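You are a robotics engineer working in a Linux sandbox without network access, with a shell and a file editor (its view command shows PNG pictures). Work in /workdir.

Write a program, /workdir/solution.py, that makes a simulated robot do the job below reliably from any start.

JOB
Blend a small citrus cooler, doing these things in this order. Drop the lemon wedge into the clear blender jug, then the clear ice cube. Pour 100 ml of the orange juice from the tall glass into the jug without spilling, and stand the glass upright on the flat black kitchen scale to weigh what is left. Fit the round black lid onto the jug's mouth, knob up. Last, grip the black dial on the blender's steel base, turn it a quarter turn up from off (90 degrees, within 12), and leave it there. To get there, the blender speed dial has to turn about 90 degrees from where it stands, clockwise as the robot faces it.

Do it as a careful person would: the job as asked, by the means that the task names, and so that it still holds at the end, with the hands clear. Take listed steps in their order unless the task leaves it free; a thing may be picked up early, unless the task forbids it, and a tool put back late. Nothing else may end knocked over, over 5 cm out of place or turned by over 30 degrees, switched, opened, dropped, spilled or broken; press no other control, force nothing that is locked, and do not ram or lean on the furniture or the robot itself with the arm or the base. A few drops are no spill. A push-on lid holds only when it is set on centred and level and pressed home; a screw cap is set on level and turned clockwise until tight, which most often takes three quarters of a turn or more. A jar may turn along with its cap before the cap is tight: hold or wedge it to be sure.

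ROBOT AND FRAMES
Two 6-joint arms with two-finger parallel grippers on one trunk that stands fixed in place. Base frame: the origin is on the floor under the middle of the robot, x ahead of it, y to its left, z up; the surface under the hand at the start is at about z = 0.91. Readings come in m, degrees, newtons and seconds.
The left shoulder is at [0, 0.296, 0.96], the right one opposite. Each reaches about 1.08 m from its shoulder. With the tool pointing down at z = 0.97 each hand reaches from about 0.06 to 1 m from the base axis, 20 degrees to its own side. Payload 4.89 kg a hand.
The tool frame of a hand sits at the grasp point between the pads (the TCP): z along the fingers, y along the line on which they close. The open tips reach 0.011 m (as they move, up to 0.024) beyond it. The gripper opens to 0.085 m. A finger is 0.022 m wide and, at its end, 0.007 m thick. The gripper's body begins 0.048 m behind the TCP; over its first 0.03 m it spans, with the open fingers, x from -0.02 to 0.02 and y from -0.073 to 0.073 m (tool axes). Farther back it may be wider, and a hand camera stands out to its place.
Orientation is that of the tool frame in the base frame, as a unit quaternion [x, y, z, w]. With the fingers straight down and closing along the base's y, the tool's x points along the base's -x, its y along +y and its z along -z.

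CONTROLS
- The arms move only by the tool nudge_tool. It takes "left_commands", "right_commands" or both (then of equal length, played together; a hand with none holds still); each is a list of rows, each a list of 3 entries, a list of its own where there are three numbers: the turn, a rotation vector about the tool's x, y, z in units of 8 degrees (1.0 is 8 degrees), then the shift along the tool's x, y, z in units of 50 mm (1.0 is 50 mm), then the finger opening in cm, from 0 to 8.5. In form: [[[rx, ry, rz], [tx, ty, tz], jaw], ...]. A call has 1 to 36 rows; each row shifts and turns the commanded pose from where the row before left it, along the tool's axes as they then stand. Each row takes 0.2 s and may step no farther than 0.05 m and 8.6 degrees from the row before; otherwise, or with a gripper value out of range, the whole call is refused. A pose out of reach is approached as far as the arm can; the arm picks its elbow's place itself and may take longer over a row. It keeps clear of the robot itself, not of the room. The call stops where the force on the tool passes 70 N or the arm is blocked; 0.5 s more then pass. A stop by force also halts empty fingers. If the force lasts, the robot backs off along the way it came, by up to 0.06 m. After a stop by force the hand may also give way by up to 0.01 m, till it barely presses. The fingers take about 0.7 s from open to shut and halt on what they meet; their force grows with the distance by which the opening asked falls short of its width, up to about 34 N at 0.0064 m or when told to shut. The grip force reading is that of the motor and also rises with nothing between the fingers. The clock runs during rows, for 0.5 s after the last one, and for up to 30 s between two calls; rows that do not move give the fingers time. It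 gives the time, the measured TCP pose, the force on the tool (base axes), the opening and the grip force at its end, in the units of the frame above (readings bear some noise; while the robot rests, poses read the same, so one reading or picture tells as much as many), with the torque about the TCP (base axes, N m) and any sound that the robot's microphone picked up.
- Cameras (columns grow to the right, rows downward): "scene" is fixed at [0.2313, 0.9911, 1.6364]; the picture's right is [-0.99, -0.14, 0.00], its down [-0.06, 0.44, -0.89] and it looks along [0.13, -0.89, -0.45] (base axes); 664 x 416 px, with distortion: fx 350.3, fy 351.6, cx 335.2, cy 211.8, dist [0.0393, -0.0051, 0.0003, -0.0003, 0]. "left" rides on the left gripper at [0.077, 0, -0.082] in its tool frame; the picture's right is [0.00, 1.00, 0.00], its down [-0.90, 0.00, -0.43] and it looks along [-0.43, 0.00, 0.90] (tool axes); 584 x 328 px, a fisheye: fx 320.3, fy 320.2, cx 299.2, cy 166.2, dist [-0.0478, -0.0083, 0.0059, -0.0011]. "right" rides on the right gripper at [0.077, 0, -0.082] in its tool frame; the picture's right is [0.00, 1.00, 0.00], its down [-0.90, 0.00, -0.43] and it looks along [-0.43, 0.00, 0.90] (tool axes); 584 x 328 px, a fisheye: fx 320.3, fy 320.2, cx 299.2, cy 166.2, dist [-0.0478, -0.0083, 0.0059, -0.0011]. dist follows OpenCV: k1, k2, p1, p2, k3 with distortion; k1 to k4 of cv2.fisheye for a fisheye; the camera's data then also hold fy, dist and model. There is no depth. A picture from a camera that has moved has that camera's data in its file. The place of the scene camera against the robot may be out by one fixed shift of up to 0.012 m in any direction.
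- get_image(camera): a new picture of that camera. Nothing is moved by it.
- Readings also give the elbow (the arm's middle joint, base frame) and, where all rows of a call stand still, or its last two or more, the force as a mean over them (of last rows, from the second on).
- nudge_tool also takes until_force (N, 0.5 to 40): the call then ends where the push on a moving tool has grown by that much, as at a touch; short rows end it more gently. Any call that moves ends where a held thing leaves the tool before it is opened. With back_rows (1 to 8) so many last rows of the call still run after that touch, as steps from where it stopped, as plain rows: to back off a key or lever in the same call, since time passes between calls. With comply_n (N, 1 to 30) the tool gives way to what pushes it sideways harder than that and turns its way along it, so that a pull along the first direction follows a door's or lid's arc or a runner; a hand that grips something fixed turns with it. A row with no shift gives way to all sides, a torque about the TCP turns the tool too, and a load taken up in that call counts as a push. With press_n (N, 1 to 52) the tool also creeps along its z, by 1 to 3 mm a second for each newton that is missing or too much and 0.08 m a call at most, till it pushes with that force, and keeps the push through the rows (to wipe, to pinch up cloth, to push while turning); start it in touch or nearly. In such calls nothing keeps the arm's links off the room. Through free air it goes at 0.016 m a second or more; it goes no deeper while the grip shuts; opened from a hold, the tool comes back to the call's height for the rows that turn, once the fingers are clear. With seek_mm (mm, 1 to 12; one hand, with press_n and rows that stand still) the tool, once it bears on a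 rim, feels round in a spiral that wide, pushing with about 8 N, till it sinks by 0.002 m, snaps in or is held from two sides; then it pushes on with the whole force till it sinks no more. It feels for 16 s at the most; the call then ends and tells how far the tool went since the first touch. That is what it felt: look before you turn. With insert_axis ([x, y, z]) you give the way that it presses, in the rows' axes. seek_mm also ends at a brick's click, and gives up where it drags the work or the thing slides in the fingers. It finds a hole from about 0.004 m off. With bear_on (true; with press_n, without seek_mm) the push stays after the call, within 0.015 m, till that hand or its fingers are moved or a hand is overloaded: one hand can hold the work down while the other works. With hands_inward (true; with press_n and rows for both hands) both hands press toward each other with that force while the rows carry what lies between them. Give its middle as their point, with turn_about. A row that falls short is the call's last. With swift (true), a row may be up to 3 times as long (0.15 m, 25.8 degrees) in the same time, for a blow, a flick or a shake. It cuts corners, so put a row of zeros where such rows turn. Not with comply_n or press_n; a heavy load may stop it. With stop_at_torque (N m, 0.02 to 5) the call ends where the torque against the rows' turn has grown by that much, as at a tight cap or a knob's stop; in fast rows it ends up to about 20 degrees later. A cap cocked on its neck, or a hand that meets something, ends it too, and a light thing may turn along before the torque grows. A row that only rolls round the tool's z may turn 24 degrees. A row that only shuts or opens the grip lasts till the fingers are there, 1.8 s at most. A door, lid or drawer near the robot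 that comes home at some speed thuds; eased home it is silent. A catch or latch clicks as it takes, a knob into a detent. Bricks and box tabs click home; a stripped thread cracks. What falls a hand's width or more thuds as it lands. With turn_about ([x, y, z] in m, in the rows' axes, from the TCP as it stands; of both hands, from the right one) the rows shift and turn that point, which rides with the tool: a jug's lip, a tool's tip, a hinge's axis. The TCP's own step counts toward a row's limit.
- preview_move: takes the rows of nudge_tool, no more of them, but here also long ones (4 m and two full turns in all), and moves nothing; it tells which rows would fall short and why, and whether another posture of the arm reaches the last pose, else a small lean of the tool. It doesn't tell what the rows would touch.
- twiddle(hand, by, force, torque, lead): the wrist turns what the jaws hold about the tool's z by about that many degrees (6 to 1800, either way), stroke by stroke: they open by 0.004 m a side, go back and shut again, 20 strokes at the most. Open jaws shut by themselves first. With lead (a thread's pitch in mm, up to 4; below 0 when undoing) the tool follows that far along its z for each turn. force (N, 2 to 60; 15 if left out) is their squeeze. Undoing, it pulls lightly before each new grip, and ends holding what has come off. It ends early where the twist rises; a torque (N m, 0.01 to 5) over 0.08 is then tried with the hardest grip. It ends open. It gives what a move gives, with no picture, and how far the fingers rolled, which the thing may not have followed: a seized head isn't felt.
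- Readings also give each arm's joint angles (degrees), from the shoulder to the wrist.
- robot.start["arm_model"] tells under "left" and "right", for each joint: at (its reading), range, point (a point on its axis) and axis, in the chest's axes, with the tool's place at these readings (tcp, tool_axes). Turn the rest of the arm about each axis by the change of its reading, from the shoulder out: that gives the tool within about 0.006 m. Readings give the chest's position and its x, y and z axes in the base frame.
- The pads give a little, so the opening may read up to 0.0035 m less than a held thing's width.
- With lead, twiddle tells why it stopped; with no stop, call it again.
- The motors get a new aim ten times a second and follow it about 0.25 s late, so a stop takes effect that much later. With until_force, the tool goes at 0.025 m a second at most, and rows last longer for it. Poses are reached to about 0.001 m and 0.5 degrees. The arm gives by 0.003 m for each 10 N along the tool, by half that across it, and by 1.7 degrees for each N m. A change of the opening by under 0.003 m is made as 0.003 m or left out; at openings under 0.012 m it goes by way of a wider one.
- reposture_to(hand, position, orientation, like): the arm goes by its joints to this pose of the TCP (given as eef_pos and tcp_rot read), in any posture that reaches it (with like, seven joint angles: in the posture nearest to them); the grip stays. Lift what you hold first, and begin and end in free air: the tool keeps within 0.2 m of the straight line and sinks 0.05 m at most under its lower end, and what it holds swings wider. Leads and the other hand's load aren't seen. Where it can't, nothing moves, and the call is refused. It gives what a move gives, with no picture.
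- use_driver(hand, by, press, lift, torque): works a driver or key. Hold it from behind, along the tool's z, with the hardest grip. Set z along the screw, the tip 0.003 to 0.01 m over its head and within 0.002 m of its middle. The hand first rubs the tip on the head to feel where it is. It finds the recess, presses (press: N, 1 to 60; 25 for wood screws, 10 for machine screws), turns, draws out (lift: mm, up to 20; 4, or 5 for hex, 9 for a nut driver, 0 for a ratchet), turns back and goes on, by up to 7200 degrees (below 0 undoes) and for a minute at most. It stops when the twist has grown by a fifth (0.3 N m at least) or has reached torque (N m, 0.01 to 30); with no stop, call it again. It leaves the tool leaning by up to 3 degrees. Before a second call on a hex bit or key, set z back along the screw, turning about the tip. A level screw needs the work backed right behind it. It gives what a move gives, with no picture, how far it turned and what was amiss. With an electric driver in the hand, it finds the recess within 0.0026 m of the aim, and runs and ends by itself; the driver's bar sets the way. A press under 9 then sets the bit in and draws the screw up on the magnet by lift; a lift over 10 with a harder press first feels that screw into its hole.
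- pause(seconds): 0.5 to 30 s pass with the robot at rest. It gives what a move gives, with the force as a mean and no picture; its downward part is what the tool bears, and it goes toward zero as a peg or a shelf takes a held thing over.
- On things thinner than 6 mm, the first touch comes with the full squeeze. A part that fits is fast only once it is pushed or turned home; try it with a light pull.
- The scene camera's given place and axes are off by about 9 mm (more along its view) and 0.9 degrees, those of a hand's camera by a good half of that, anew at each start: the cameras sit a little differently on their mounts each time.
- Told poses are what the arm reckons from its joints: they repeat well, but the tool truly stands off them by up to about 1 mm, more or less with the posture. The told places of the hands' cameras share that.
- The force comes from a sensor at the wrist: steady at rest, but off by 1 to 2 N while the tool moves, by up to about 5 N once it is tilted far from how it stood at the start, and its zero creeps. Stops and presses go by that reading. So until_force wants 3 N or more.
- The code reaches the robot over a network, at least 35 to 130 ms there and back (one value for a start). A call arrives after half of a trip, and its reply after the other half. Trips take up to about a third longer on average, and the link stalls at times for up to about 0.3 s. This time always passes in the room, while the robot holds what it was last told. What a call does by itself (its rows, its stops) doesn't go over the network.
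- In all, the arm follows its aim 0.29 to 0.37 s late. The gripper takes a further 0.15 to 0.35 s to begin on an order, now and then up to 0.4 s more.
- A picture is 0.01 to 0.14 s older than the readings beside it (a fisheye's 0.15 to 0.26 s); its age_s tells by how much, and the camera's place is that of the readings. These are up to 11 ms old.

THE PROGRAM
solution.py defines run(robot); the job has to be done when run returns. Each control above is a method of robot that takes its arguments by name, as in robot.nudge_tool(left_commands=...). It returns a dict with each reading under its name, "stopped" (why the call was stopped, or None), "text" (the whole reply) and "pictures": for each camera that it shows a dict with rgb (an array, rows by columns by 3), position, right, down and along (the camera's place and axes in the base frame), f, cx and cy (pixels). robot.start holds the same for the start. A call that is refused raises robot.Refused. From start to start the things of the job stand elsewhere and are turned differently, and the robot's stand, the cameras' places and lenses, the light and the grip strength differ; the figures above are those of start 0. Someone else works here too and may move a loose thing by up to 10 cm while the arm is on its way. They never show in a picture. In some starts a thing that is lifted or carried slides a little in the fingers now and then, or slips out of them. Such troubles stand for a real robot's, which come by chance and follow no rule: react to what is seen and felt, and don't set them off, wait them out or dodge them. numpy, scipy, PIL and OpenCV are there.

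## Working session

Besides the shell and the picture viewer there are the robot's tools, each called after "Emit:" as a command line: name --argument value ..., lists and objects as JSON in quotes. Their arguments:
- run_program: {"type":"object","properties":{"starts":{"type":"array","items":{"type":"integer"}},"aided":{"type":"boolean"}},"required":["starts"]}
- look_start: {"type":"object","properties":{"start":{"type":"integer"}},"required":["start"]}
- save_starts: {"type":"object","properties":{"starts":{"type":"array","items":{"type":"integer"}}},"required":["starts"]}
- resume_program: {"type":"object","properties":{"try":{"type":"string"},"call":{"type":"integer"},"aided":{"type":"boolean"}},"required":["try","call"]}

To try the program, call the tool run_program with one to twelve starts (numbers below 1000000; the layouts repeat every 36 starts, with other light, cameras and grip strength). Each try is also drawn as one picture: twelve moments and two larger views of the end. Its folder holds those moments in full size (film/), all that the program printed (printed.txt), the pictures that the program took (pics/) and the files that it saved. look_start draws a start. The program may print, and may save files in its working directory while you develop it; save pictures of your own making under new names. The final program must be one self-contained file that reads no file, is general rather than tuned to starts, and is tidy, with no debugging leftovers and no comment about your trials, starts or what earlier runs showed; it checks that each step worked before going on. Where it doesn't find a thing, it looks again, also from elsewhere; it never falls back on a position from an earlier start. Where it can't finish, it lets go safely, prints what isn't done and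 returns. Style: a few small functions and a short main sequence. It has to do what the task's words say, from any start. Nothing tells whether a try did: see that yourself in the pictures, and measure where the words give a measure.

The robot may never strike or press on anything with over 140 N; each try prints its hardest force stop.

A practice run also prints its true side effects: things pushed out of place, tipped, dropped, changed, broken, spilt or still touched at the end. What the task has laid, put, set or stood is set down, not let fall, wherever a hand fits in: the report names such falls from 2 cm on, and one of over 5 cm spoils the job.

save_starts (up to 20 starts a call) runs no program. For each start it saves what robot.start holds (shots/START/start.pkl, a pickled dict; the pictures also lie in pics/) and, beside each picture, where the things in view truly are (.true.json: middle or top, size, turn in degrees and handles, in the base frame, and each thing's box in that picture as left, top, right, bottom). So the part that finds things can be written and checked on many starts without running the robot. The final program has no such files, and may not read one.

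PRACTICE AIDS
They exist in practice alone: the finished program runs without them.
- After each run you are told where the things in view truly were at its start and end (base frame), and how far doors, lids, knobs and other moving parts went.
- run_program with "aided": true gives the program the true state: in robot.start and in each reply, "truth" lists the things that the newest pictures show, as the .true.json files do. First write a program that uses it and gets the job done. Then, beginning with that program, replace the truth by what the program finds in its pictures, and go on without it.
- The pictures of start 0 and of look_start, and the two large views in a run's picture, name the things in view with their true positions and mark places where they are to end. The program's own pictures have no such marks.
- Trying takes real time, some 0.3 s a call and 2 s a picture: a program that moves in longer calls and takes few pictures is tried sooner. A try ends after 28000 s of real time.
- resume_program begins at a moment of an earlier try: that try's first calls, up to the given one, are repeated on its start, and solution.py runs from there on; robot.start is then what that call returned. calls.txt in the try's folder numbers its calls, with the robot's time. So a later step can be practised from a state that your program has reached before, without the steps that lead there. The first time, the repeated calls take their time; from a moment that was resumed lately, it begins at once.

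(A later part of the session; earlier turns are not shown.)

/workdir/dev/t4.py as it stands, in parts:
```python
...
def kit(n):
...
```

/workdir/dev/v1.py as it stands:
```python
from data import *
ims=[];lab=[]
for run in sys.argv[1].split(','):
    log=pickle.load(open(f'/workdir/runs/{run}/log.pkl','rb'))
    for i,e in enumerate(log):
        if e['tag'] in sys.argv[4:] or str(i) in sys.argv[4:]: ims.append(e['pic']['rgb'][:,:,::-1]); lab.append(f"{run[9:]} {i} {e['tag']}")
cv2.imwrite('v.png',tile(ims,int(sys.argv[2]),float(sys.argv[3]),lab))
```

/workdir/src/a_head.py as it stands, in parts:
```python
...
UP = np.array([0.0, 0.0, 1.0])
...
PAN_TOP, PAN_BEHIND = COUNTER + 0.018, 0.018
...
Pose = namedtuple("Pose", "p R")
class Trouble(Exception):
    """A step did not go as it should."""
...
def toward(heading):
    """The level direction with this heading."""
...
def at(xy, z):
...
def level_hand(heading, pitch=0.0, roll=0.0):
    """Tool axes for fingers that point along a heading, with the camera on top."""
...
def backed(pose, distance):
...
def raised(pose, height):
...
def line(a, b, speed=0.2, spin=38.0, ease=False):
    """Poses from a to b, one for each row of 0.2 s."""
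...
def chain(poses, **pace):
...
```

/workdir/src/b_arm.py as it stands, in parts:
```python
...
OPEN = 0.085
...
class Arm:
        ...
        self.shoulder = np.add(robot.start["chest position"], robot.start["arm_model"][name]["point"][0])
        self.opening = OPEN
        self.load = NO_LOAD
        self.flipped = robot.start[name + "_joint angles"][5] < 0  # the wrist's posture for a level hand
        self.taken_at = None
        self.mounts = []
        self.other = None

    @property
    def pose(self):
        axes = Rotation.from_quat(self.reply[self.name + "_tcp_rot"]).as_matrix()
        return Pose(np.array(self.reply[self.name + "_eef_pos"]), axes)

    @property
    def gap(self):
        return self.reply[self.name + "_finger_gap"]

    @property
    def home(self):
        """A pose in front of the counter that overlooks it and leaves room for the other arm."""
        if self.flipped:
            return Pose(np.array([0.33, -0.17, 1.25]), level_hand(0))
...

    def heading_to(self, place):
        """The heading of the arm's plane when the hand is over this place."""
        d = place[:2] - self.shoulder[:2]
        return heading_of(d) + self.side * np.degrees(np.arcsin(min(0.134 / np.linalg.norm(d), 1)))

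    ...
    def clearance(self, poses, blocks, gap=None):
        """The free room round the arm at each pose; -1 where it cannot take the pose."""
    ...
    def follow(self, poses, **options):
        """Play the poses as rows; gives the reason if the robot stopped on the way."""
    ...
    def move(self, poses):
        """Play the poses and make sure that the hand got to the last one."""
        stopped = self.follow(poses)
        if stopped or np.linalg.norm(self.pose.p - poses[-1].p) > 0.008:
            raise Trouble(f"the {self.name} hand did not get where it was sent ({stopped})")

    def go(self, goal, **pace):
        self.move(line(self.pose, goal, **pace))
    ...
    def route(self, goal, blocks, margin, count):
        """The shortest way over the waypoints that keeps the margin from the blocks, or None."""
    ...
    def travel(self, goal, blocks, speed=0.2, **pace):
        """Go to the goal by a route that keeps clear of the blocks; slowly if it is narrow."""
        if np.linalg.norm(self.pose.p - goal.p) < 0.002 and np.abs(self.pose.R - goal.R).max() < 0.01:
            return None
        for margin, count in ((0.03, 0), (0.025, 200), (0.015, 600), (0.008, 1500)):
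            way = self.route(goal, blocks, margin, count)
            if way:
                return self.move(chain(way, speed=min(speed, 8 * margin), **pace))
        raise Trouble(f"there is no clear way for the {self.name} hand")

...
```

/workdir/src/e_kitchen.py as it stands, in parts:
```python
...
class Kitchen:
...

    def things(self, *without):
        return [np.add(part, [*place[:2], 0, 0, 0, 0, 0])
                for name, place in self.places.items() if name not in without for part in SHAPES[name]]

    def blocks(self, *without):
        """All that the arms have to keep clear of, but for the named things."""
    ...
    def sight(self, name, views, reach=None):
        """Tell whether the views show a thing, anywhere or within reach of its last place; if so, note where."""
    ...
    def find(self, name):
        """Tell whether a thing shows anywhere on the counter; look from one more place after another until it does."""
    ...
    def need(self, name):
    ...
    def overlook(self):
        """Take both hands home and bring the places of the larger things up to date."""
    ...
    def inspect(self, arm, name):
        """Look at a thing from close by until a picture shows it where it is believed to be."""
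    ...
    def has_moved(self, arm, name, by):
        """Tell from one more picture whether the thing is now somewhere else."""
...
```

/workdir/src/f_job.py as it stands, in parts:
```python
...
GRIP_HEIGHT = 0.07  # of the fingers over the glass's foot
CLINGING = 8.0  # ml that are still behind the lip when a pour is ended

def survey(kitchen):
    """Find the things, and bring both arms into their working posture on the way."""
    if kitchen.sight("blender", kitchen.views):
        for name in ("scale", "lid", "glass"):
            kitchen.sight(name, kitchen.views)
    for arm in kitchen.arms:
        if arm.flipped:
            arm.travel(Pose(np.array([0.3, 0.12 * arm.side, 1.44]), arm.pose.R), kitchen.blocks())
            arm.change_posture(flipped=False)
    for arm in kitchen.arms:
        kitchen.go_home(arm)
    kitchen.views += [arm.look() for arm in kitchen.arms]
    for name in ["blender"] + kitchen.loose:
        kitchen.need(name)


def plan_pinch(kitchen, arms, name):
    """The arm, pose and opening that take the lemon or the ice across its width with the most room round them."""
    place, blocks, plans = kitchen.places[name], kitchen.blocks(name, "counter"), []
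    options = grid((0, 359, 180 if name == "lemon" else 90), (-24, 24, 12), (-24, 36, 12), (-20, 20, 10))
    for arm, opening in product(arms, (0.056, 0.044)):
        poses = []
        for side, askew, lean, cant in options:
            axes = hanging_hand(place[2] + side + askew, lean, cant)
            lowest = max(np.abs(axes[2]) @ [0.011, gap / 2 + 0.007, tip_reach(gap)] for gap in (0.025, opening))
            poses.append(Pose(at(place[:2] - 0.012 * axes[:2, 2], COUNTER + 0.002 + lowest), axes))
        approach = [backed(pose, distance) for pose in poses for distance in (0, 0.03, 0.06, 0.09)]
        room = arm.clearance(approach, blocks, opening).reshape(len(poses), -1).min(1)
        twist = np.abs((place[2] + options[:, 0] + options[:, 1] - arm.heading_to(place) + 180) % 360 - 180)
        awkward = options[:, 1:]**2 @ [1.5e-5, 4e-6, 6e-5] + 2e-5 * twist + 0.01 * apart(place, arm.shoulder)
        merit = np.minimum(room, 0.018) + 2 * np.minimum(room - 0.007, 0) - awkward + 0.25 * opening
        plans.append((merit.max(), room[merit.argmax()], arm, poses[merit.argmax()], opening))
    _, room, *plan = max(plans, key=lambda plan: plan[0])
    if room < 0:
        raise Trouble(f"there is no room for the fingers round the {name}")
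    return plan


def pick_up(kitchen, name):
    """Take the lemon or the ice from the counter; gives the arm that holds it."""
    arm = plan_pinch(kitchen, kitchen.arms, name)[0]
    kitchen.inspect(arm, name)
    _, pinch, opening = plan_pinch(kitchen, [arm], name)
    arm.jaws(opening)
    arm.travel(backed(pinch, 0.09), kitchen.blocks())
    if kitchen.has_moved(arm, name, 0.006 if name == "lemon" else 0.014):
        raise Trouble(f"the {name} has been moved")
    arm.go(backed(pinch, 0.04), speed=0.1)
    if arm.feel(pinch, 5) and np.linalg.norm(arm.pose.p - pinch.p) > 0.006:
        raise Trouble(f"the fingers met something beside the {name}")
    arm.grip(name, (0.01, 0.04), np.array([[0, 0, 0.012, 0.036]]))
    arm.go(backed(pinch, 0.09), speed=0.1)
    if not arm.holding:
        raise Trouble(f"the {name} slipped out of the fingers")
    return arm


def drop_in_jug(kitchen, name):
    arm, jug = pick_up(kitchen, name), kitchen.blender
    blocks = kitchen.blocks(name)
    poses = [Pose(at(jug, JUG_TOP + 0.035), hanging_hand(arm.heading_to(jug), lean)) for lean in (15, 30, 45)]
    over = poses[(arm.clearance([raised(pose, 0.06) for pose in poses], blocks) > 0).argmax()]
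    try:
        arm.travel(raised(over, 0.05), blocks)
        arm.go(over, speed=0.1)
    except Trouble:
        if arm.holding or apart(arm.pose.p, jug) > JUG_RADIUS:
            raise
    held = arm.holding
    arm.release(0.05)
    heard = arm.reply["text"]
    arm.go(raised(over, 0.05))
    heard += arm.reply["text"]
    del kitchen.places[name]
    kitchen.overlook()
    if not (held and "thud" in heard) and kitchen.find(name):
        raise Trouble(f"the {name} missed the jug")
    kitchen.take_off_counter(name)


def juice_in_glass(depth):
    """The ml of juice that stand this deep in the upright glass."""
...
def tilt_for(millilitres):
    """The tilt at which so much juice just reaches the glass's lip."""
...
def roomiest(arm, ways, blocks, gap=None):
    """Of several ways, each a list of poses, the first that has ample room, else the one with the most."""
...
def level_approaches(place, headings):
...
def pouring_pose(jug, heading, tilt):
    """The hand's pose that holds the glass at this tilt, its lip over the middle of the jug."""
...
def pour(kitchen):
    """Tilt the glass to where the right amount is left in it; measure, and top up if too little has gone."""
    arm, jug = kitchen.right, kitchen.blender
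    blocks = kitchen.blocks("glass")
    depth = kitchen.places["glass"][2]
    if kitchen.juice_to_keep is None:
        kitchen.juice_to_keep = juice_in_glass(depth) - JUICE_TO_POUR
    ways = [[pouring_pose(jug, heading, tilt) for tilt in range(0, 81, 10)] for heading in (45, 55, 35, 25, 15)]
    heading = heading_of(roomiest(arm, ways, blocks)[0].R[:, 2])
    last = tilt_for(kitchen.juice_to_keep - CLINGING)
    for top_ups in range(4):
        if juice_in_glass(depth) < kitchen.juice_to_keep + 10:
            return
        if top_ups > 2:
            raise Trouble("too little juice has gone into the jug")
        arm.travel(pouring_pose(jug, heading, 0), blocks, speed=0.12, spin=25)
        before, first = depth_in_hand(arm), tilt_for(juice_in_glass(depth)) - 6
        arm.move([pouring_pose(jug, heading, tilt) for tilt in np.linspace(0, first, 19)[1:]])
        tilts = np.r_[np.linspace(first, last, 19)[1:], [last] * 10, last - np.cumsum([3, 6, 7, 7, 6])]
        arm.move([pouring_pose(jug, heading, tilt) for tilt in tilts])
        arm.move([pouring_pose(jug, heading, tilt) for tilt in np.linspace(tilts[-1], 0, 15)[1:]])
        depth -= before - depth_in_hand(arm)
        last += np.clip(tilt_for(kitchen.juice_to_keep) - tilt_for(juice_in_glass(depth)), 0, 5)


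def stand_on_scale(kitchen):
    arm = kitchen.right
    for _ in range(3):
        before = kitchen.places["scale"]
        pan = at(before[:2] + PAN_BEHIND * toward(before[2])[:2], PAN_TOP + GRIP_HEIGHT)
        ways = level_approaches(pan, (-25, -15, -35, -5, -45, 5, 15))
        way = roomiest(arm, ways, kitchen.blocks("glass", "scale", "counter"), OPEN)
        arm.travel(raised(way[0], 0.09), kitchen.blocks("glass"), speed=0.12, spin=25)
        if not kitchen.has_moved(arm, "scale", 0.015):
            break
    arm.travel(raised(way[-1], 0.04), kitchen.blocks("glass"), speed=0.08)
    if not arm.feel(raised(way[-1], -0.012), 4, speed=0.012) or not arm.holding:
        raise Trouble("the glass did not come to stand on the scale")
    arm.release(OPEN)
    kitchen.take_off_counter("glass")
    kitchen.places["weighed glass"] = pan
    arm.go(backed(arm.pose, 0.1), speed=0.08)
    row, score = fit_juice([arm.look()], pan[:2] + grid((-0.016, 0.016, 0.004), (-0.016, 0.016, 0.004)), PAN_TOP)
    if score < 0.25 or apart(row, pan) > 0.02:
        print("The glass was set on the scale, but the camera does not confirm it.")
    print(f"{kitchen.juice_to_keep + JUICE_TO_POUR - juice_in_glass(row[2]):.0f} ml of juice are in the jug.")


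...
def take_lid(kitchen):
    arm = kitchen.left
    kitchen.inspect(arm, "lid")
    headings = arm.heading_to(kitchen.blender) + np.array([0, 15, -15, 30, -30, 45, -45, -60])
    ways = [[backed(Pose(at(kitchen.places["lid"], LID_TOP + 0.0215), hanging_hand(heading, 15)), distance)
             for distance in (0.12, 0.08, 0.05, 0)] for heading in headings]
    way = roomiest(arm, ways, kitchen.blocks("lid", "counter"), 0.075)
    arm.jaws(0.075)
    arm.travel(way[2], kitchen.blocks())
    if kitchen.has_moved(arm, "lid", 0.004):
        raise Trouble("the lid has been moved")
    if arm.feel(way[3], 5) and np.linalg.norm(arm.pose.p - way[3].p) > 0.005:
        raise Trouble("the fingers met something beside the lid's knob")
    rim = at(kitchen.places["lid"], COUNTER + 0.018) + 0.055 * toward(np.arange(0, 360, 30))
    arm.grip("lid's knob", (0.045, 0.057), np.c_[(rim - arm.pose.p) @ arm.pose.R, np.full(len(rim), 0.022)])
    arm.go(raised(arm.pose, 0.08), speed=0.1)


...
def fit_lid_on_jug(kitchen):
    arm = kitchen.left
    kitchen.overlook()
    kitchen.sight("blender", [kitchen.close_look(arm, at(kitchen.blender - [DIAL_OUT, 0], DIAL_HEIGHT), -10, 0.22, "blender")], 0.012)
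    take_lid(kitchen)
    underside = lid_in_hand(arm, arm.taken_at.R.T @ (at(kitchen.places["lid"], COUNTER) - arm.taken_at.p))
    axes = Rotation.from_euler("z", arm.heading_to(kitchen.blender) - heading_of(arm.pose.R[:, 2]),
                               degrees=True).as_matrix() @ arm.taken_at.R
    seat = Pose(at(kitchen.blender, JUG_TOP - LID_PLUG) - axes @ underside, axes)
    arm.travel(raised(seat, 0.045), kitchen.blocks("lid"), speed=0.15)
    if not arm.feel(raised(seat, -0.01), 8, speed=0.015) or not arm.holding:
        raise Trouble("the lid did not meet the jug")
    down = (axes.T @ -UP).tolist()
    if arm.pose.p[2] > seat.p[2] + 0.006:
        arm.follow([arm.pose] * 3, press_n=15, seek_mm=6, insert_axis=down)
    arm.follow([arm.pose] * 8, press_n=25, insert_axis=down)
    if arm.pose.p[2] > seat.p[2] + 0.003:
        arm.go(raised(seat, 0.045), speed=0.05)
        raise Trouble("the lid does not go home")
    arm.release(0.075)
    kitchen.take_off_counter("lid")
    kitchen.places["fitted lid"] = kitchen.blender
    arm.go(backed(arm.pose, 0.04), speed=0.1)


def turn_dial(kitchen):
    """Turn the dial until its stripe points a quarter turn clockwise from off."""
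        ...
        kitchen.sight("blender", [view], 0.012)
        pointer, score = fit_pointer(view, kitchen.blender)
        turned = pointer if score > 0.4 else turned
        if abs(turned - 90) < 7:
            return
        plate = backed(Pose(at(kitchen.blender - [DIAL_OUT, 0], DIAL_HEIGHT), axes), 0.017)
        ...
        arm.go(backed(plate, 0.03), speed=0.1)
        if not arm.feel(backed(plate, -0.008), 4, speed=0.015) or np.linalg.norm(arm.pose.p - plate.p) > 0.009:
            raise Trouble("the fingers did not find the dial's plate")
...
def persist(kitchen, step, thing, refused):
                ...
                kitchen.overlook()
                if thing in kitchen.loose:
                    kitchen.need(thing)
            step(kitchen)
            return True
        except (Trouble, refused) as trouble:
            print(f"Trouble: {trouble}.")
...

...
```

```bash
cd /workdir && python3 - <<'EOF'
import re
def sub(f,a,b):
    s=open(f).read(); assert s.count(a)==1,(f,a,s.count(a)); open(f,'w').write(s.replace(a,b))
sub('src/b_arm.py','''        stopped = self.follow(poses)
        if stopped or np.linalg.norm(self.pose.p - poses[-1].p) > 0.008:
''','''        stopped = self.follow(poses)
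        if not stopped and 0.002 < self.distance(poses[-1]) < 0.03:
            stopped = self.follow(line(self.pose, poses[-1], speed=0.1))
        if stopped or self.distance(poses[-1]) > 0.008:
''')
sub('src/b_arm.py','''    def heading_to(self, place):''','''    def distance(self, pose):
        return np.linalg.norm(self.pose.p - pose.p)

    def heading_to(self, place):''')
sub('src/b_arm.py','if np.linalg.norm(self.pose.p - goal.p) < 0.002 and','if self.distance(goal) < 0.002 and')
f='src/f_job.py'
sub(f,'CLINGING = 8.0','CLINGING = 31.0')
sub(f,'''            arm.travel(Pose(np.array([0.3, 0.12 * arm.side, 1.44]), arm.pose.R), kitchen.blocks())
''','''            fronts = [[Pose(np.array([0.32, y * arm.side, z]), arm.pose.R)] for z in (1.44, 1.32) for y in (0.12, 0.08)]
            arm.travel(roomiest(arm, fronts, kitchen.blocks())[0], kitchen.blocks())
''')
sub(f,'''    _, room, *plan = max(plans, key=lambda plan: plan[0])
    if room < 0:
        raise Trouble(f"there is no room for the fingers round the {name}")
    return plan
''','''    return max(plans, key=lambda plan: plan[0])[1:]
''')
sub(f,'''"""The arm, pose and opening that take the lemon or the ice across its width with the most room round them."""''','''"""The roomiest way to take the lemon or the ice across its width: room, arm, pose and opening."""''')
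sub(f,'''    arm = plan_pinch(kitchen, kitchen.arms, name)[0]
    kitchen.inspect(arm, name)
    _, pinch, opening = plan_pinch(kitchen, [arm], name)
''','''    arm = plan_pinch(kitchen, kitchen.arms, name)[1]
    kitchen.inspect(arm, name)
    room, _, pinch, opening = plan_pinch(kitchen, [arm], name)
    if room < -0.003:
        raise Trouble(f"there is no room for the fingers round the {name}")
''')
sub(f,'np.linalg.norm(arm.pose.p - pinch.p) > 0.006','arm.distance(pinch) > 0.006')
sub(f,'np.linalg.norm(arm.pose.p - way[3].p) > 0.005','arm.distance(way[3]) > 0.005')
sub(f,'np.linalg.norm(arm.pose.p - plate.p) > 0.009','arm.distance(plate) > 0.009')
sub(f,'''    heard = arm.reply["text"]
    arm.go(raised(over, 0.05))
    heard += arm.reply["text"]
    del kitchen.places[name]
    kitchen.overlook()
    if not (held and "thud" in heard) and kitchen.find(name):
''','''    arm.go(raised(over, 0.05))
    del kitchen.places[name]
    kitchen.overlook()
    if kitchen.sight(name, kitchen.views) if held else kitchen.find(name):
''')
sub(f,'''        arm.move([pouring_pose(jug, heading, tilt) for tilt in np.linspace(0, first, 19)[1:]])
''','''        arm.move([pouring_pose(jug, heading, tilt) for tilt in np.r_[np.linspace(0, first, 19)[1:], [first] * 3]])
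''')
sub(f,'last += np.clip(tilt_for(kitchen.juice_to_keep) - tilt_for(juice_in_glass(depth)), 0, 5)','last += np.clip(0.9 * (tilt_for(kitchen.juice_to_keep) - tilt_for(juice_in_glass(depth))), 0, 5)')
sub(f,'''    for _ in range(3):
        before = kitchen.places["scale"]
        pan = at(before[:2] + PAN_BEHIND * toward(before[2])[:2], PAN_TOP + GRIP_HEIGHT)
        ways = level_approaches(pan, (-25, -15, -35, -5, -45, 5, 15))
        way = roomiest(arm, ways, kitchen.blocks("glass", "scale", "counter"), OPEN)
        arm.travel(raised(way[0], 0.09), kitchen.blocks("glass"), speed=0.12, spin=25)
        if not kitchen.has_moved(arm, "scale", 0.015):
            break
    arm.travel(raised(way[-1], 0.04), kitchen.blocks("glass"), speed=0.08)
''','''    stands = [[Pose(kitchen.pan - 0.24 * toward(heading) + (GRIP_HEIGHT + 0.04) * UP, level_hand(heading + 35))]
              for heading in (-40, -30, -50)]
    arm.travel(roomiest(arm, stands, kitchen.blocks("glass"))[0], kitchen.blocks("glass"), speed=0.12, spin=25)
    kitchen.has_moved(arm, "scale", 0.015)
    pan = kitchen.pan + GRIP_HEIGHT * UP
    ways = level_approaches(pan, (-25, -15, -35, -5, -45, 5, 15))
    way = roomiest(arm, ways, kitchen.blocks("glass", "scale", "counter"), OPEN)
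    arm.travel(raised(way[-1], 0.04), kitchen.blocks("glass"), speed=0.12, spin=25)
''')
sub(f,'''    kitchen.places["weighed glass"] = pan
    arm.go(backed(arm.pose, 0.1), speed=0.08)
''','''    kitchen.loose.remove("scale")
    kitchen.places["weighed glass"] = pan
    arm.go(backed(arm.pose, 0.09), speed=0.08)
    with suppress(Trouble):
        arm.travel(raised(backed(arm.pose, 0.07), 0.03), kitchen.blocks())
''')
sub(f,'''    arm.go(backed(arm.pose, 0.04), speed=0.1)


def turn_dial''','''    arm.go(backed(arm.pose, 0.06), speed=0.1)


def turn_dial''')
sub(f,'''                if thing in kitchen.loose:
                    kitchen.need(thing)
''','''                if thing in kitchen.loose:
                    kitchen.need(thing)
                elif thing:
                    return True
''')
sub('src/e_kitchen.py','''    def things(self, *without):''','''    @property
    def pan(self):
        """The middle of the scale's pan."""
        return at(self.places["scale"], PAN_TOP) + PAN_BEHIND * toward(self.places["scale"][2])

    def things(self, *without):''')
EOF
cat > dev/t5.py <<'EOF'
from t4 import *
for n in (373,229,121):
    r,k=kit(n); a=k.right; t=time.time()
    print(n,a.pose.p,a.flipped,k.left.flipped,k.left.pose.p)
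    fronts = [[Pose(np.array([0.32, y * a.side, z]), a.pose.R)] for z in (1.44, 1.32) for y in (0.12, 0.08)]
    print([a.clearance(f,k.blocks()) for f in fronts])
    g=roomiest(a,fronts,k.blocks())[0]
    for margin, count in ((0.03, 0), (0.025, 200), (0.015, 600), (0.008, 1500)):
        w=a.route(g,k.blocks(),margin,count)
        if w: print(margin,[p.p.round(3) for p in w],a.clearance(chain(w),k.blocks()).round(3)); break
    a.travel(g,k.blocks()); print(time.time()-t)
EOF
cd dev && python3 t5.py
```

```text
373 [ 0.6345 -0.1357  1.0679] True False [0.3296 0.2054 1.476 ]
[array([-1.]), array([-1.]), array([0.0473]), array([0.0656])]
0.015 [array([ 0.634, -0.136,  1.068]), array([ 0.585, -0.111,  1.124]), array([ 0.487, -0.1  ,  1.194]), array([ 0.427, -0.111,  1.226]), array([ 0.37 , -0.122,  1.273]), array([ 0.32, -0.12,  1.32])] [0.014 0.02  0.019 0.017 0.016 0.017 0.022 0.024 0.028 0.033 0.04  0.047]
3.8760764598846436
229 [ 0.635  -0.1346  0.9643] True False [0.3194 0.2205 1.4756]
[array([-1.]), array([-1.]), array([0.0471]), array([0.0656])]
0.015 [array([ 0.635, -0.135,  0.964]), array([ 0.578, -0.095,  1.033]), array([ 0.535, -0.097,  1.103]), array([ 0.46 , -0.064,  1.181]), array([ 0.378, -0.114,  1.26 ]), array([ 0.32, -0.12,  1.32])] [0.01  0.016 0.022 0.02  0.018 0.016 0.021 0.028 0.037 0.036 0.035 0.036 0.034 0.039 0.043 0.047]
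3.107619047164917
121 [ 0.6344 -0.1352  1.068 ] True False [0.332  0.2012 1.4755]
[array([-1.]), array([-1.]), array([0.0473]), array([0.0657])]
0.015 [array([ 0.634, -0.135,  1.068]), array([ 0.585, -0.111,  1.124]), array([ 0.487, -0.099,  1.194]), array([ 0.427, -0.111,  1.227]), array([ 0.37 , -0.121,  1.273]), array([ 0.32, -0.12,  1.32])] [0.014 0.021 0.019 0.017 0.016 0.017 0.022 0.024 0.028 0.033 0.041 0.047]
3.5705928802490234
```

```bash
cd /workdir && cat src/*.py dev/h1.py > solution.py && python3 -c "import ast;ast.parse(open('solution.py').read())"
```

```text
(no output)
```

Emit:
run_program --starts '[373,19,27,16,1,31]' --aided true

```text
start 373: the program crashed; ended at 23 s after 8 calls; force stops 0; side effects: none; picture: runs/012_start373/film.png
truly, at the start (base frame, m): lemon wedge middle [0.604, -0.015, 0.918]; blender jug middle [0.55, 0.095, 1.163], turned -90.0 degrees; ice cube middle [0.551, 0.315, 0.922], turned -149.0 degrees; tall glass middle [0.49, -0.05, 0.985], turned -90.0 degrees; kitchen scale pan top [0.546, -0.2, 0.928], turned -90.0 degrees; blender lid middle [0.373, 0.356, 0.929], turned -7.0 degrees; blender speed dial middle [0.457, 0.12, 0.995], turned to 0.0 degrees (shut 0.0, open 120.0); kitchen scale middle [0.528, -0.2, 0.919], turned -90.0 degrees; blender cord middle [0.78, 0.02, 0.949]; kitchen scale tare button middle [0.442, -0.255, 0.929], slid to -0.0 (shut 0.0, open 0.002); blender middle [0.55, 0.12, 0.985], turned -90.0 degrees; blender plug middle [0.917, -0.05, 1.08], turned -90.0 degrees
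truly, at the end (base frame, m): blender jug middle [0.55, 0.095, 1.163], turned -90.0 degrees; ice cube middle [0.551, 0.315, 0.922], turned -149.0 degrees; tall glass middle [0.49, -0.05, 0.985], turned -90.0 degrees; kitchen scale pan top [0.546, -0.2, 0.928], turned -90.0 degrees; blender lid middle [0.373, 0.356, 0.929], turned -7.0 degrees; blender speed dial middle [0.457, 0.12, 0.995], turned to 0.0 degrees (shut 0.0, open 120.0); blender drive middle [0.55, 0.12, 1.056], turned to 0.0 degrees (shut 0.0, open 180.0); kettle lid middle [0.669, 0.535, 1.125], turned to -0.0 degrees (shut 0.0, open 82.0)
truly, parts that move: blender speed dial turns from 0 (shut) to 120 (open) degrees: 0 at the start, 0 to 0 on the way, 0 at the end; kitchen scale tare button slides from 0 (shut) to 2 (open) mm: -0 at the start, -0 to -0 on the way, -0 at the end; kettle lid turns from 0 (shut) to 82 (open) degrees: -0 at the start, -0 to -0 on the way, -0 at the end; blender drive turns from 0 (shut) to 180 (open) degrees: 0 at the start, 0 to 0 on the way, 0 at the end
Traceback (most recent call last):
  File "solution.py", line 1199, in run
    try: job(dev)
         ~~~^^^^^
  File "solution.py", line 1146, in run
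    while steps and persist(kitchen, *steps[0][1:], robot.Refused):
                    ~~~~~~~^^^^^^^^^^^^^^^^^^^^^^^^^^^^^^^^^^^^^^^
  File "solution.py", line 1128, in persist
    step(kitchen)
    ~~~~^^^^^^^^^
  File "solution.py", line 891, in drop_in_jug
    arm, jug = pick_up(kitchen, name), kitchen.blender
               ~~~~~~~^^^^^^^^^^^^^^^
  File "solution.py", line 871, in pick_up
    arm = plan_pinch(kitchen, kitchen.arms, name)[1]
          ~~~~~~~~~~^^^^^^^^^^^^^^^^^^^^^^^^^^^^^
  File "solution.py", line 1189, in w
    if n=='plan_pinch': dev.say('  ',n,r[0].name,r[1].p,r[1].R[:,2].round(2),r[1].R[:,0].round(2),r[2])
                                       ^^^^^^^^^
AttributeError: 'numpy.float64' object has no attribute 'name'

start 19: the program crashed; ended at 10 s after 6 calls; force stops 0; side effects: none; picture: runs/012_start19/film.png
truly, at the start (base frame, m): lemon wedge middle [0.436, 0.034, 0.918]; blender jug middle [0.6, 0.045, 1.163], turned -90.0 degrees; ice cube middle [0.624, 0.183, 0.922], turned -174.0 degrees; tall glass middle [0.569, -0.106, 0.985], turned -99.0 degrees; kitchen scale pan top [0.596, -0.25, 0.928], turned -90.0 degrees; blender lid middle [0.485, 0.327, 0.929], turned 7.0 degrees; blender speed dial middle [0.507, 0.07, 0.995], turned to 0.0 degrees (shut 0.0, open 120.0); kitchen scale tare button middle [0.492, -0.305, 0.929], slid to -0.0 (shut 0.0, open 0.002); kitchen scale middle [0.578, -0.25, 0.919], turned -90.0 degrees
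truly, at the end (base frame, m): lemon wedge middle [0.436, 0.034, 0.918]; blender jug middle [0.6, 0.045, 1.163], turned -90.0 degrees; ice cube middle [0.624, 0.183, 0.922], turned -174.0 degrees; tall glass middle [0.569, -0.106, 0.985], turned -99.0 degrees; kitchen scale pan top [0.596, -0.25, 0.928], turned -90.0 degrees; blender lid middle [0.485, 0.327, 0.929], turned 7.0 degrees; blender speed dial middle [0.507, 0.07, 0.995], turned to 0.0 degrees (shut 0.0, open 120.0)
truly, parts that move: blender speed dial turns from 0 (shut) to 120 (open) degrees: 0 at the start, 0 to 0 on the way, 0 at the end; kitchen scale tare button slides from 0 (shut) to 2 (open) mm: -0 at the start, -0 to -0 on the way, -0 at the end
Traceback (most recent call last):
  File "solution.py", line 1199, in run
    try: job(dev)
         ~~~^^^^^
  File "solution.py", line 1146, in run
    while steps and persist(kitchen, *steps[0][1:], robot.Refused):
                    ~~~~~~~^^^^^^^^^^^^^^^^^^^^^^^^^^^^^^^^^^^^^^^
  File "solution.py", line 1128, in persist
    step(kitchen)
    ~~~~^^^^^^^^^
  File "solution.py", line 891, in drop_in_jug
    arm, jug = pick_up(kitchen, name), kitchen.blender
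               ~~~~~~~^^^^^^^^^^^^^^^
  File "solution.py", line 871, in pick_up
    arm = plan_pinch(kitchen, kitchen.arms, name)[1]
          ~~~~~~~~~~^^^^^^^^^^^^^^^^^^^^^^^^^^^^^
  File "solution.py", line 1189, in w
    if n=='plan_pinch': dev.say('  ',n,r[0].name,r[1].p,r[1].R[:,2].round(2),r[1].R[:,0].round(2),r[2])
                                       ^^^^^^^^^
AttributeError: 'numpy.float64' object has no attribute 'name'

start 27: the program crashed; ended at 11 s after 6 calls; force stops 0; side effects: none; picture: runs/012_start27/film.png
truly, at the start (base frame, m): lemon wedge middle [0.406, 0.007, 0.918]; blender jug middle [0.6, 0.045, 1.163], turned -90.0 degrees; ice cube middle [0.486, 0.001, 0.922], turned -175.0 degrees; tall glass middle [0.456, -0.085, 0.985], turned 56.0 degrees; kitchen scale pan top [0.596, -0.25, 0.928], turned -90.0 degrees; blender lid middle [0.458, 0.32, 0.929], turned -21.0 degrees; blender speed dial middle [0.507, 0.07, 0.995], turned to 0.0 degrees (shut 0.0, open 120.0); kitchen scale tare button middle [0.492, -0.305, 0.929], slid to -0.0 (shut 0.0, open 0.002); kitchen scale middle [0.578, -0.25, 0.919], turned -90.0 degrees
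truly, at the end (base frame, m): lemon wedge middle [0.406, 0.007, 0.918]; blender jug middle [0.6, 0.045, 1.163], turned -90.0 degrees; ice cube middle [0.486, 0.001, 0.922], turned -175.0 degrees; tall glass middle [0.456, -0.085, 0.985], turned 56.0 degrees; kitchen scale pan top [0.596, -0.25, 0.928], turned -90.0 degrees; blender lid middle [0.458, 0.32, 0.929], turned -21.0 degrees; blender speed dial middle [0.507, 0.07, 0.995], turned to 0.0 degrees (shut 0.0, open 120.0)
truly, parts that move: blender speed dial turns from 0 (shut) to 120 (open) degrees: 0 at the start, 0 to 0 on the way, 0 at the end; kitchen scale tare button slides from 0 (shut) to 2 (open) mm: -0 at the start, -0 to -0 on the way, -0 at the end
Traceback (most recent call last):
  File "solution.py", line 1199, in run
    try: job(dev)
         ~~~^^^^^
  File "solution.py", line 1146, in run
    while steps and persist(kitchen, *steps[0][1:], robot.Refused):
                    ~~~~~~~^^^^^^^^^^^^^^^^^^^^^^^^^^^^^^^^^^^^^^^
  File "solution.py", line 1128, in persist
    step(kitchen)
    ~~~~^^^^^^^^^
  File "solution.py", line 891, in drop_in_jug
    arm, jug = pick_up(kitchen, name), kitchen.blender
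               ~~~~~~~^^^^^^^^^^^^^^^
  File "solution.py", line 871, in pick_up
    arm = plan_pinch(kitchen, kitchen.arms, name)[1]
          ~~~~~~~~~~^^^^^^^^^^^^^^^^^^^^^^^^^^^^^
  File "solution.py", line 1189, in w
    if n=='plan_pinch': dev.say('  ',n,r[0].name,r[1].p,r[1].R[:,2].round(2),r[1].R[:,0].round(2),r[2])
                                       ^^^^^^^^^
AttributeError: 'numpy.float64' object has no attribute 'name'

start 16: the program crashed; ended at 11 s after 6 calls; force stops 0; side effects: none; picture: runs/012_start16/film.png
truly, at the start (base frame, m): lemon wedge middle [0.42, -0.215, 0.918]; blender jug middle [0.6, 0.045, 1.163], turned -90.0 degrees; ice cube middle [0.428, 0.082, 0.922], turned -22.0 degrees; tall glass middle [0.54, -0.1, 0.985], turned -90.0 degrees; kitchen scale pan top [0.596, -0.25, 0.928], turned -90.0 degrees; blender lid middle [0.427, 0.258, 0.929], turned 179.0 degrees; blender speed dial middle [0.507, 0.07, 0.995], turned to 0.0 degrees (shut 0.0, open 120.0)
truly, at the end (base frame, m): lemon wedge middle [0.42, -0.215, 0.918]; blender jug middle [0.6, 0.045, 1.163], turned -90.0 degrees; ice cube middle [0.428, 0.082, 0.922], turned -22.0 degrees; tall glass middle [0.54, -0.1, 0.985], turned -90.0 degrees; kitchen scale pan top [0.596, -0.25, 0.928], turned -90.0 degrees; blender lid middle [0.427, 0.258, 0.929], turned 179.0 degrees; blender speed dial middle [0.507, 0.07, 0.995], turned to 0.0 degrees (shut 0.0, open 120.0)
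truly, parts that move: blender speed dial turns from 0 (shut) to 120 (open) degrees: 0 at the start, 0 to 0 on the way, 0 at the end
Traceback (most recent call last):
  File "solution.py", line 1199, in run
    try: job(dev)
         ~~~^^^^^
  File "solution.py", line 1146, in run
    while steps and persist(kitchen, *steps[0][1:], robot.Refused):
                    ~~~~~~~^^^^^^^^^^^^^^^^^^^^^^^^^^^^^^^^^^^^^^^
  File "solution.py", line 1128, in persist
    step(kitchen)
    ~~~~^^^^^^^^^
  File "solution.py", line 891, in drop_in_jug
    arm, jug = pick_up(kitchen, name), kitchen.blender
               ~~~~~~~^^^^^^^^^^^^^^^
  File "solution.py", line 871, in pick_up
    arm = plan_pinch(kitchen, kitchen.arms, name)[1]
          ~~~~~~~~~~^^^^^^^^^^^^^^^^^^^^^^^^^^^^^
  File "solution.py", line 1189, in w
    if n=='plan_pinch': dev.say('  ',n,r[0].name,r[1].p,r[1].R[:,2].round(2),r[1].R[:,0].round(2),r[2])
                                       ^^^^^^^^^
AttributeError: 'numpy.float64' object has no attribute 'name'

start 1: the program crashed; ended at 10 s after 6 calls; force stops 0; side effects: none; picture: runs/012_start1/film.png
truly, at the start (base frame, m): lemon wedge middle [0.402, -0.11, 0.918]; blender jug middle [0.6, -0.005, 1.163], turned -90.0 degrees; ice cube middle [0.435, 0.264, 0.922], turned -87.0 degrees; tall glass middle [0.409, -0.191, 0.985], turned 105.0 degrees; kitchen scale pan top [0.596, -0.3, 0.928], turned -90.0 degrees; blender lid middle [0.426, 0.376, 0.929], turned 79.0 degrees; blender speed dial middle [0.507, 0.02, 0.995], turned to 0.0 degrees (shut 0.0, open 120.0)
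truly, at the end (base frame, m): lemon wedge middle [0.402, -0.11, 0.918]; blender jug middle [0.6, -0.005, 1.163], turned -90.0 degrees; ice cube middle [0.435, 0.264, 0.922], turned -87.0 degrees; tall glass middle [0.409, -0.191, 0.985], turned 105.0 degrees; kitchen scale pan top [0.596, -0.3, 0.928], turned -90.0 degrees; blender lid middle [0.426, 0.376, 0.929], turned 79.0 degrees; blender speed dial middle [0.507, 0.02, 0.995], turned to 0.0 degrees (shut 0.0, open 120.0)
truly, parts that move: blender speed dial turns from 0 (shut) to 120 (open) degrees: 0 at the start, 0 to 0 on the way, 0 at the end
Traceback (most recent call last):
  File "solution.py", line 1199, in run
    try: job(dev)
         ~~~^^^^^
  File "solution.py", line 1146, in run
    while steps and persist(kitchen, *steps[0][1:], robot.Refused):
                    ~~~~~~~^^^^^^^^^^^^^^^^^^^^^^^^^^^^^^^^^^^^^^^
  File "solution.py", line 1128, in persist
    step(kitchen)
    ~~~~^^^^^^^^^
  File "solution.py", line 891, in drop_in_jug
    arm, jug = pick_up(kitchen, name), kitchen.blender
               ~~~~~~~^^^^^^^^^^^^^^^
  File "solution.py", line 871, in pick_up
    arm = plan_pinch(kitchen, kitchen.arms, name)[1]
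          ~~~~~~~~~~^^^^^^^^^^^^^^^^^^^^^^^^^^^^^
  File "solution.py", line 1189, in w
    if n=='plan_pinch': dev.say('  ',n,r[0].name,r[1].p,r[1].R[:,2].round(2),r[1].R[:,0].round(2),r[2])
                                       ^^^^^^^^^
AttributeError: 'numpy.float64' object has no attribute 'name'

start 31: the program crashed; ended at 11 s after 6 calls; force stops 0; side effects: none; picture: runs/012_start31/film.png
truly, at the start (base frame, m): lemon wedge middle [0.419, -0.288, 0.918]; blender jug middle [0.65, 0.045, 1.163], turned -90.0 degrees; ice cube middle [0.423, -0.057, 0.922], turned -40.0 degrees; tall glass middle [0.499, -0.065, 0.985], turned -33.0 degrees; kitchen scale pan top [0.646, -0.25, 0.928], turned -90.0 degrees; blender lid middle [0.551, 0.386, 0.929], turned 6.0 degrees; blender speed dial middle [0.557, 0.07, 0.995], turned to 0.0 degrees (shut 0.0, open 120.0); kitchen scale tare button middle [0.542, -0.305, 0.929], slid to -0.0 (shut 0.0, open 0.002); kitchen scale middle [0.628, -0.25, 0.919], turned -90.0 degrees
truly, at the end (base frame, m): lemon wedge middle [0.419, -0.288, 0.918]; blender jug middle [0.65, 0.045, 1.163], turned -90.0 degrees; ice cube middle [0.423, -0.057, 0.922], turned -40.0 degrees; tall glass middle [0.499, -0.065, 0.985], turned -33.0 degrees; kitchen scale pan top [0.646, -0.25, 0.928], turned -90.0 degrees; blender lid middle [0.551, 0.386, 0.929], turned 6.0 degrees; blender speed dial middle [0.557, 0.07, 0.995], turned to 0.0 degrees (shut 0.0, open 120.0)
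truly, parts that move: blender speed dial turns from 0 (shut) to 120 (open) degrees: 0 at the start, 0 to 0 on the way, 0 at the end; kitchen scale tare button slides from 0 (shut) to 2 (open) mm: -0 at the start, -0 to -0 on the way, -0 at the end
Traceback (most recent call last):
  File "solution.py", line 1199, in run
    try: job(dev)
         ~~~^^^^^
  File "solution.py", line 1146, in run
    while steps and persist(kitchen, *steps[0][1:], robot.Refused):
                    ~~~~~~~^^^^^^^^^^^^^^^^^^^^^^^^^^^^^^^^^^^^^^^
  File "solution.py", line 1128, in persist
    step(kitchen)
    ~~~~^^^^^^^^^
  File "solution.py", line 891, in drop_in_jug
    arm, jug = pick_up(kitchen, name), kitchen.blender
               ~~~~~~~^^^^^^^^^^^^^^^
  File "solution.py", line 871, in pick_up
    arm = plan_pinch(kitchen, kitchen.arms, name)[1]
          ~~~~~~~~~~^^^^^^^^^^^^^^^^^^^^^^^^^^^^^
  File "solution.py", line 1189, in w
    if n=='plan_pinch': dev.say('  ',n,r[0].name,r[1].p,r[1].R[:,2].round(2),r[1].R[:,0].round(2),r[2])
                                       ^^^^^^^^^
AttributeError: 'numpy.float64' object has no attribute 'name'
```

```bash
cd /workdir && sed -i "s/if n=='plan_pinch': dev.say('  ',n,r\[0\].name,r\[1\].p,r\[1\].R\[:,2\].round(2),r\[1\].R\[:,0\].round(2),r\[2\])/if n=='plan_pinch': dev.say('  ',n,round(r[0],4),r[1].name,r[2].p,r[2].R[:,2].round(2),r[2].R[:,0].round(2),r[3])/" dev/h1.py && grep -n "plan_pinch'" dev/h1.py; cat dev/t3.py; cat runs/012_start373/dev.txt
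```

```text
38:            if n=='plan_pinch': dev.say('  ',n,round(r[0],4),r[1].name,r[2].p,r[2].R[:,2].round(2),r[2].R[:,0].round(2),r[3])
from data import *
from mock import Mock
for n in (121,229):
    r=Mock(n); L,R=Arm(r,'left'),Arm(r,'right'); L.other,R.other=R,L
    p=R.pose; h,e,w1,w2,w3,able=R.skeleton(p.p[None],p.R[None]); f=(w1-e)[0]; print(able,180+90-np.degrees(np.arctan2(f[2],np.hypot(*f[:2]))),r.start['right_joint angles'])
r=Mock(5); L,R=Arm(r,'left'),Arm(r,'right'); L.other,R.other=R,L; L.reply=dict(L.reply,left_eef_pos=L.home.p,left_tcp_rot=Rotation.from_matrix(L.home.R).as_quat()); R.flipped=True
R.load=np.array([[x,0,0,0.033] for x in np.linspace(-0.045,0.05,8)]+[[-0.066,0.027*np.cos(a),0.027*np.sin(a),0.005] for a in np.arange(8)*np.pi/4])
for B in ([.55,.02],[.65,.12]):
  B=np.array(B); bl=[block(B,0.07,1.266),block(B+[0,-0.08],0.012,1.25,(0,0.03),1.115),block(B+[0.25,-1.003],0,3,(0.497,0.5)),block(B+[0.88,0],0,3,(0.5,2))]
  for h in (20,40,55):
    out=[]
    for th in (0,15,30,45,55,62,70,75,80,85):
        A=level_hand(h,0,th); hs=np.arange(0,0.2,0.002)
        c=R.clearance([Pose(at(B,JUG_TOP+z)-A@[0.08,0.032,0],A) for z in hs],bl,0.0624); out.append(hs[(c>0.008).argmax()] if (c>0.008).any() else -1)
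    print(B,h,np.array(out))
0 0 pic 0 right 
0 0 pic 1 left 
0 0    fit_blender 2 [0.5519 0.1195] 0.52 
0 0    fit_scale 2 [ 0.5297 -0.2012 -0.375 ] 0.62 
0 0    fit_lid 2 [0.3728 0.3558] 0.91 err [-0.2 -0.2]
0 0    fit_juice 2 [ 0.4902 -0.0487  0.0868] 0.6 err [0.2 1.3]
2 13  > right {} [0.2173, -0.0321, 1.4719] 0.0852 [2.6, -4.1, -0.5] ['the right forearm leant on something, up to 50 N', 'stops so far: 1', 'stopped (right hand): the arm was blocked; the commanded pose is now the measured one']
3 15  > left {} [0.3194, 0.3596, 1.3397] 0.0852 [0.1, 1.1, 0.5] ['the right forearm leant on something, up to 22 N', 'stops so far: 1']
4 20  > right {} [0.2907, -0.1505, 1.3411] 0.0852 [-0.3, 0.0, 0.1] ['the right forearm leant on something, up to 13 N', 'stops so far: 1']
5 21  > right {} [0.2908, -0.1504, 1.341] 0.0852 [-0.2, -0.1, -0.1] ['stops so far: 1']
6 21 pic 2 left survey
7 23  > right {} [0.2908, -0.1504, 1.341] 0.0852 [-0.4, 0.1, 0.0] ['stops so far: 1']
8 23 pic 3 right survey
8 23    fit_blender 4 [0.5521 0.1186] 0.55 
8 23    fit_scale 4 [ 0.5299 -0.2017  0.    ] 0.69 
8 23    fit_lid 4 [0.3728 0.3554] 0.93 err [-0.2 -0.6]
8 23    fit_juice 4 [ 0.4911 -0.0519  0.0808] 0.63 err [ 1.1 -1.9]
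8 23    fit_lemon 4 [  0.6042  -0.0148 269.563 ] 0.75 err [0.2 0.2]
8 23    fit_ice 4 [  0.7389   0.0568 135.    ] 0.31 err [ 187.9 -258.2]
8 23 end
```

```bash
cd /workdir && ls runs/012_start373/film runs/012_start373/pics; cat runs/012_start373/calls.txt; cd dev && python3 v1.py 012_start373 2 1.2 0 1 2 3
```

```text
runs/012_start373/film:
00_0s.png
01_0s.png
02_10s.png
03_10s.png
04_10s.png
05_10s.png
06_20s.png
07_20s.png
08_20s.png
09_20s.png
10_23s.png
11_23s.png

runs/012_start373/pics:
000_left.json
000_left.png
000_right.json
000_right.png
000_scene.json
000_scene.png
008_left.json
008_left.png
010_right.json
010_right.png
1 10.3 s nudge_tool
2 13.2 s reposture_to
3 15.2 s nudge_tool
4 20.4 s nudge_tool
5 21.4 s pause
6 21.5 s get_image
7 23.1 s pause
8 23.1 s get_image
```

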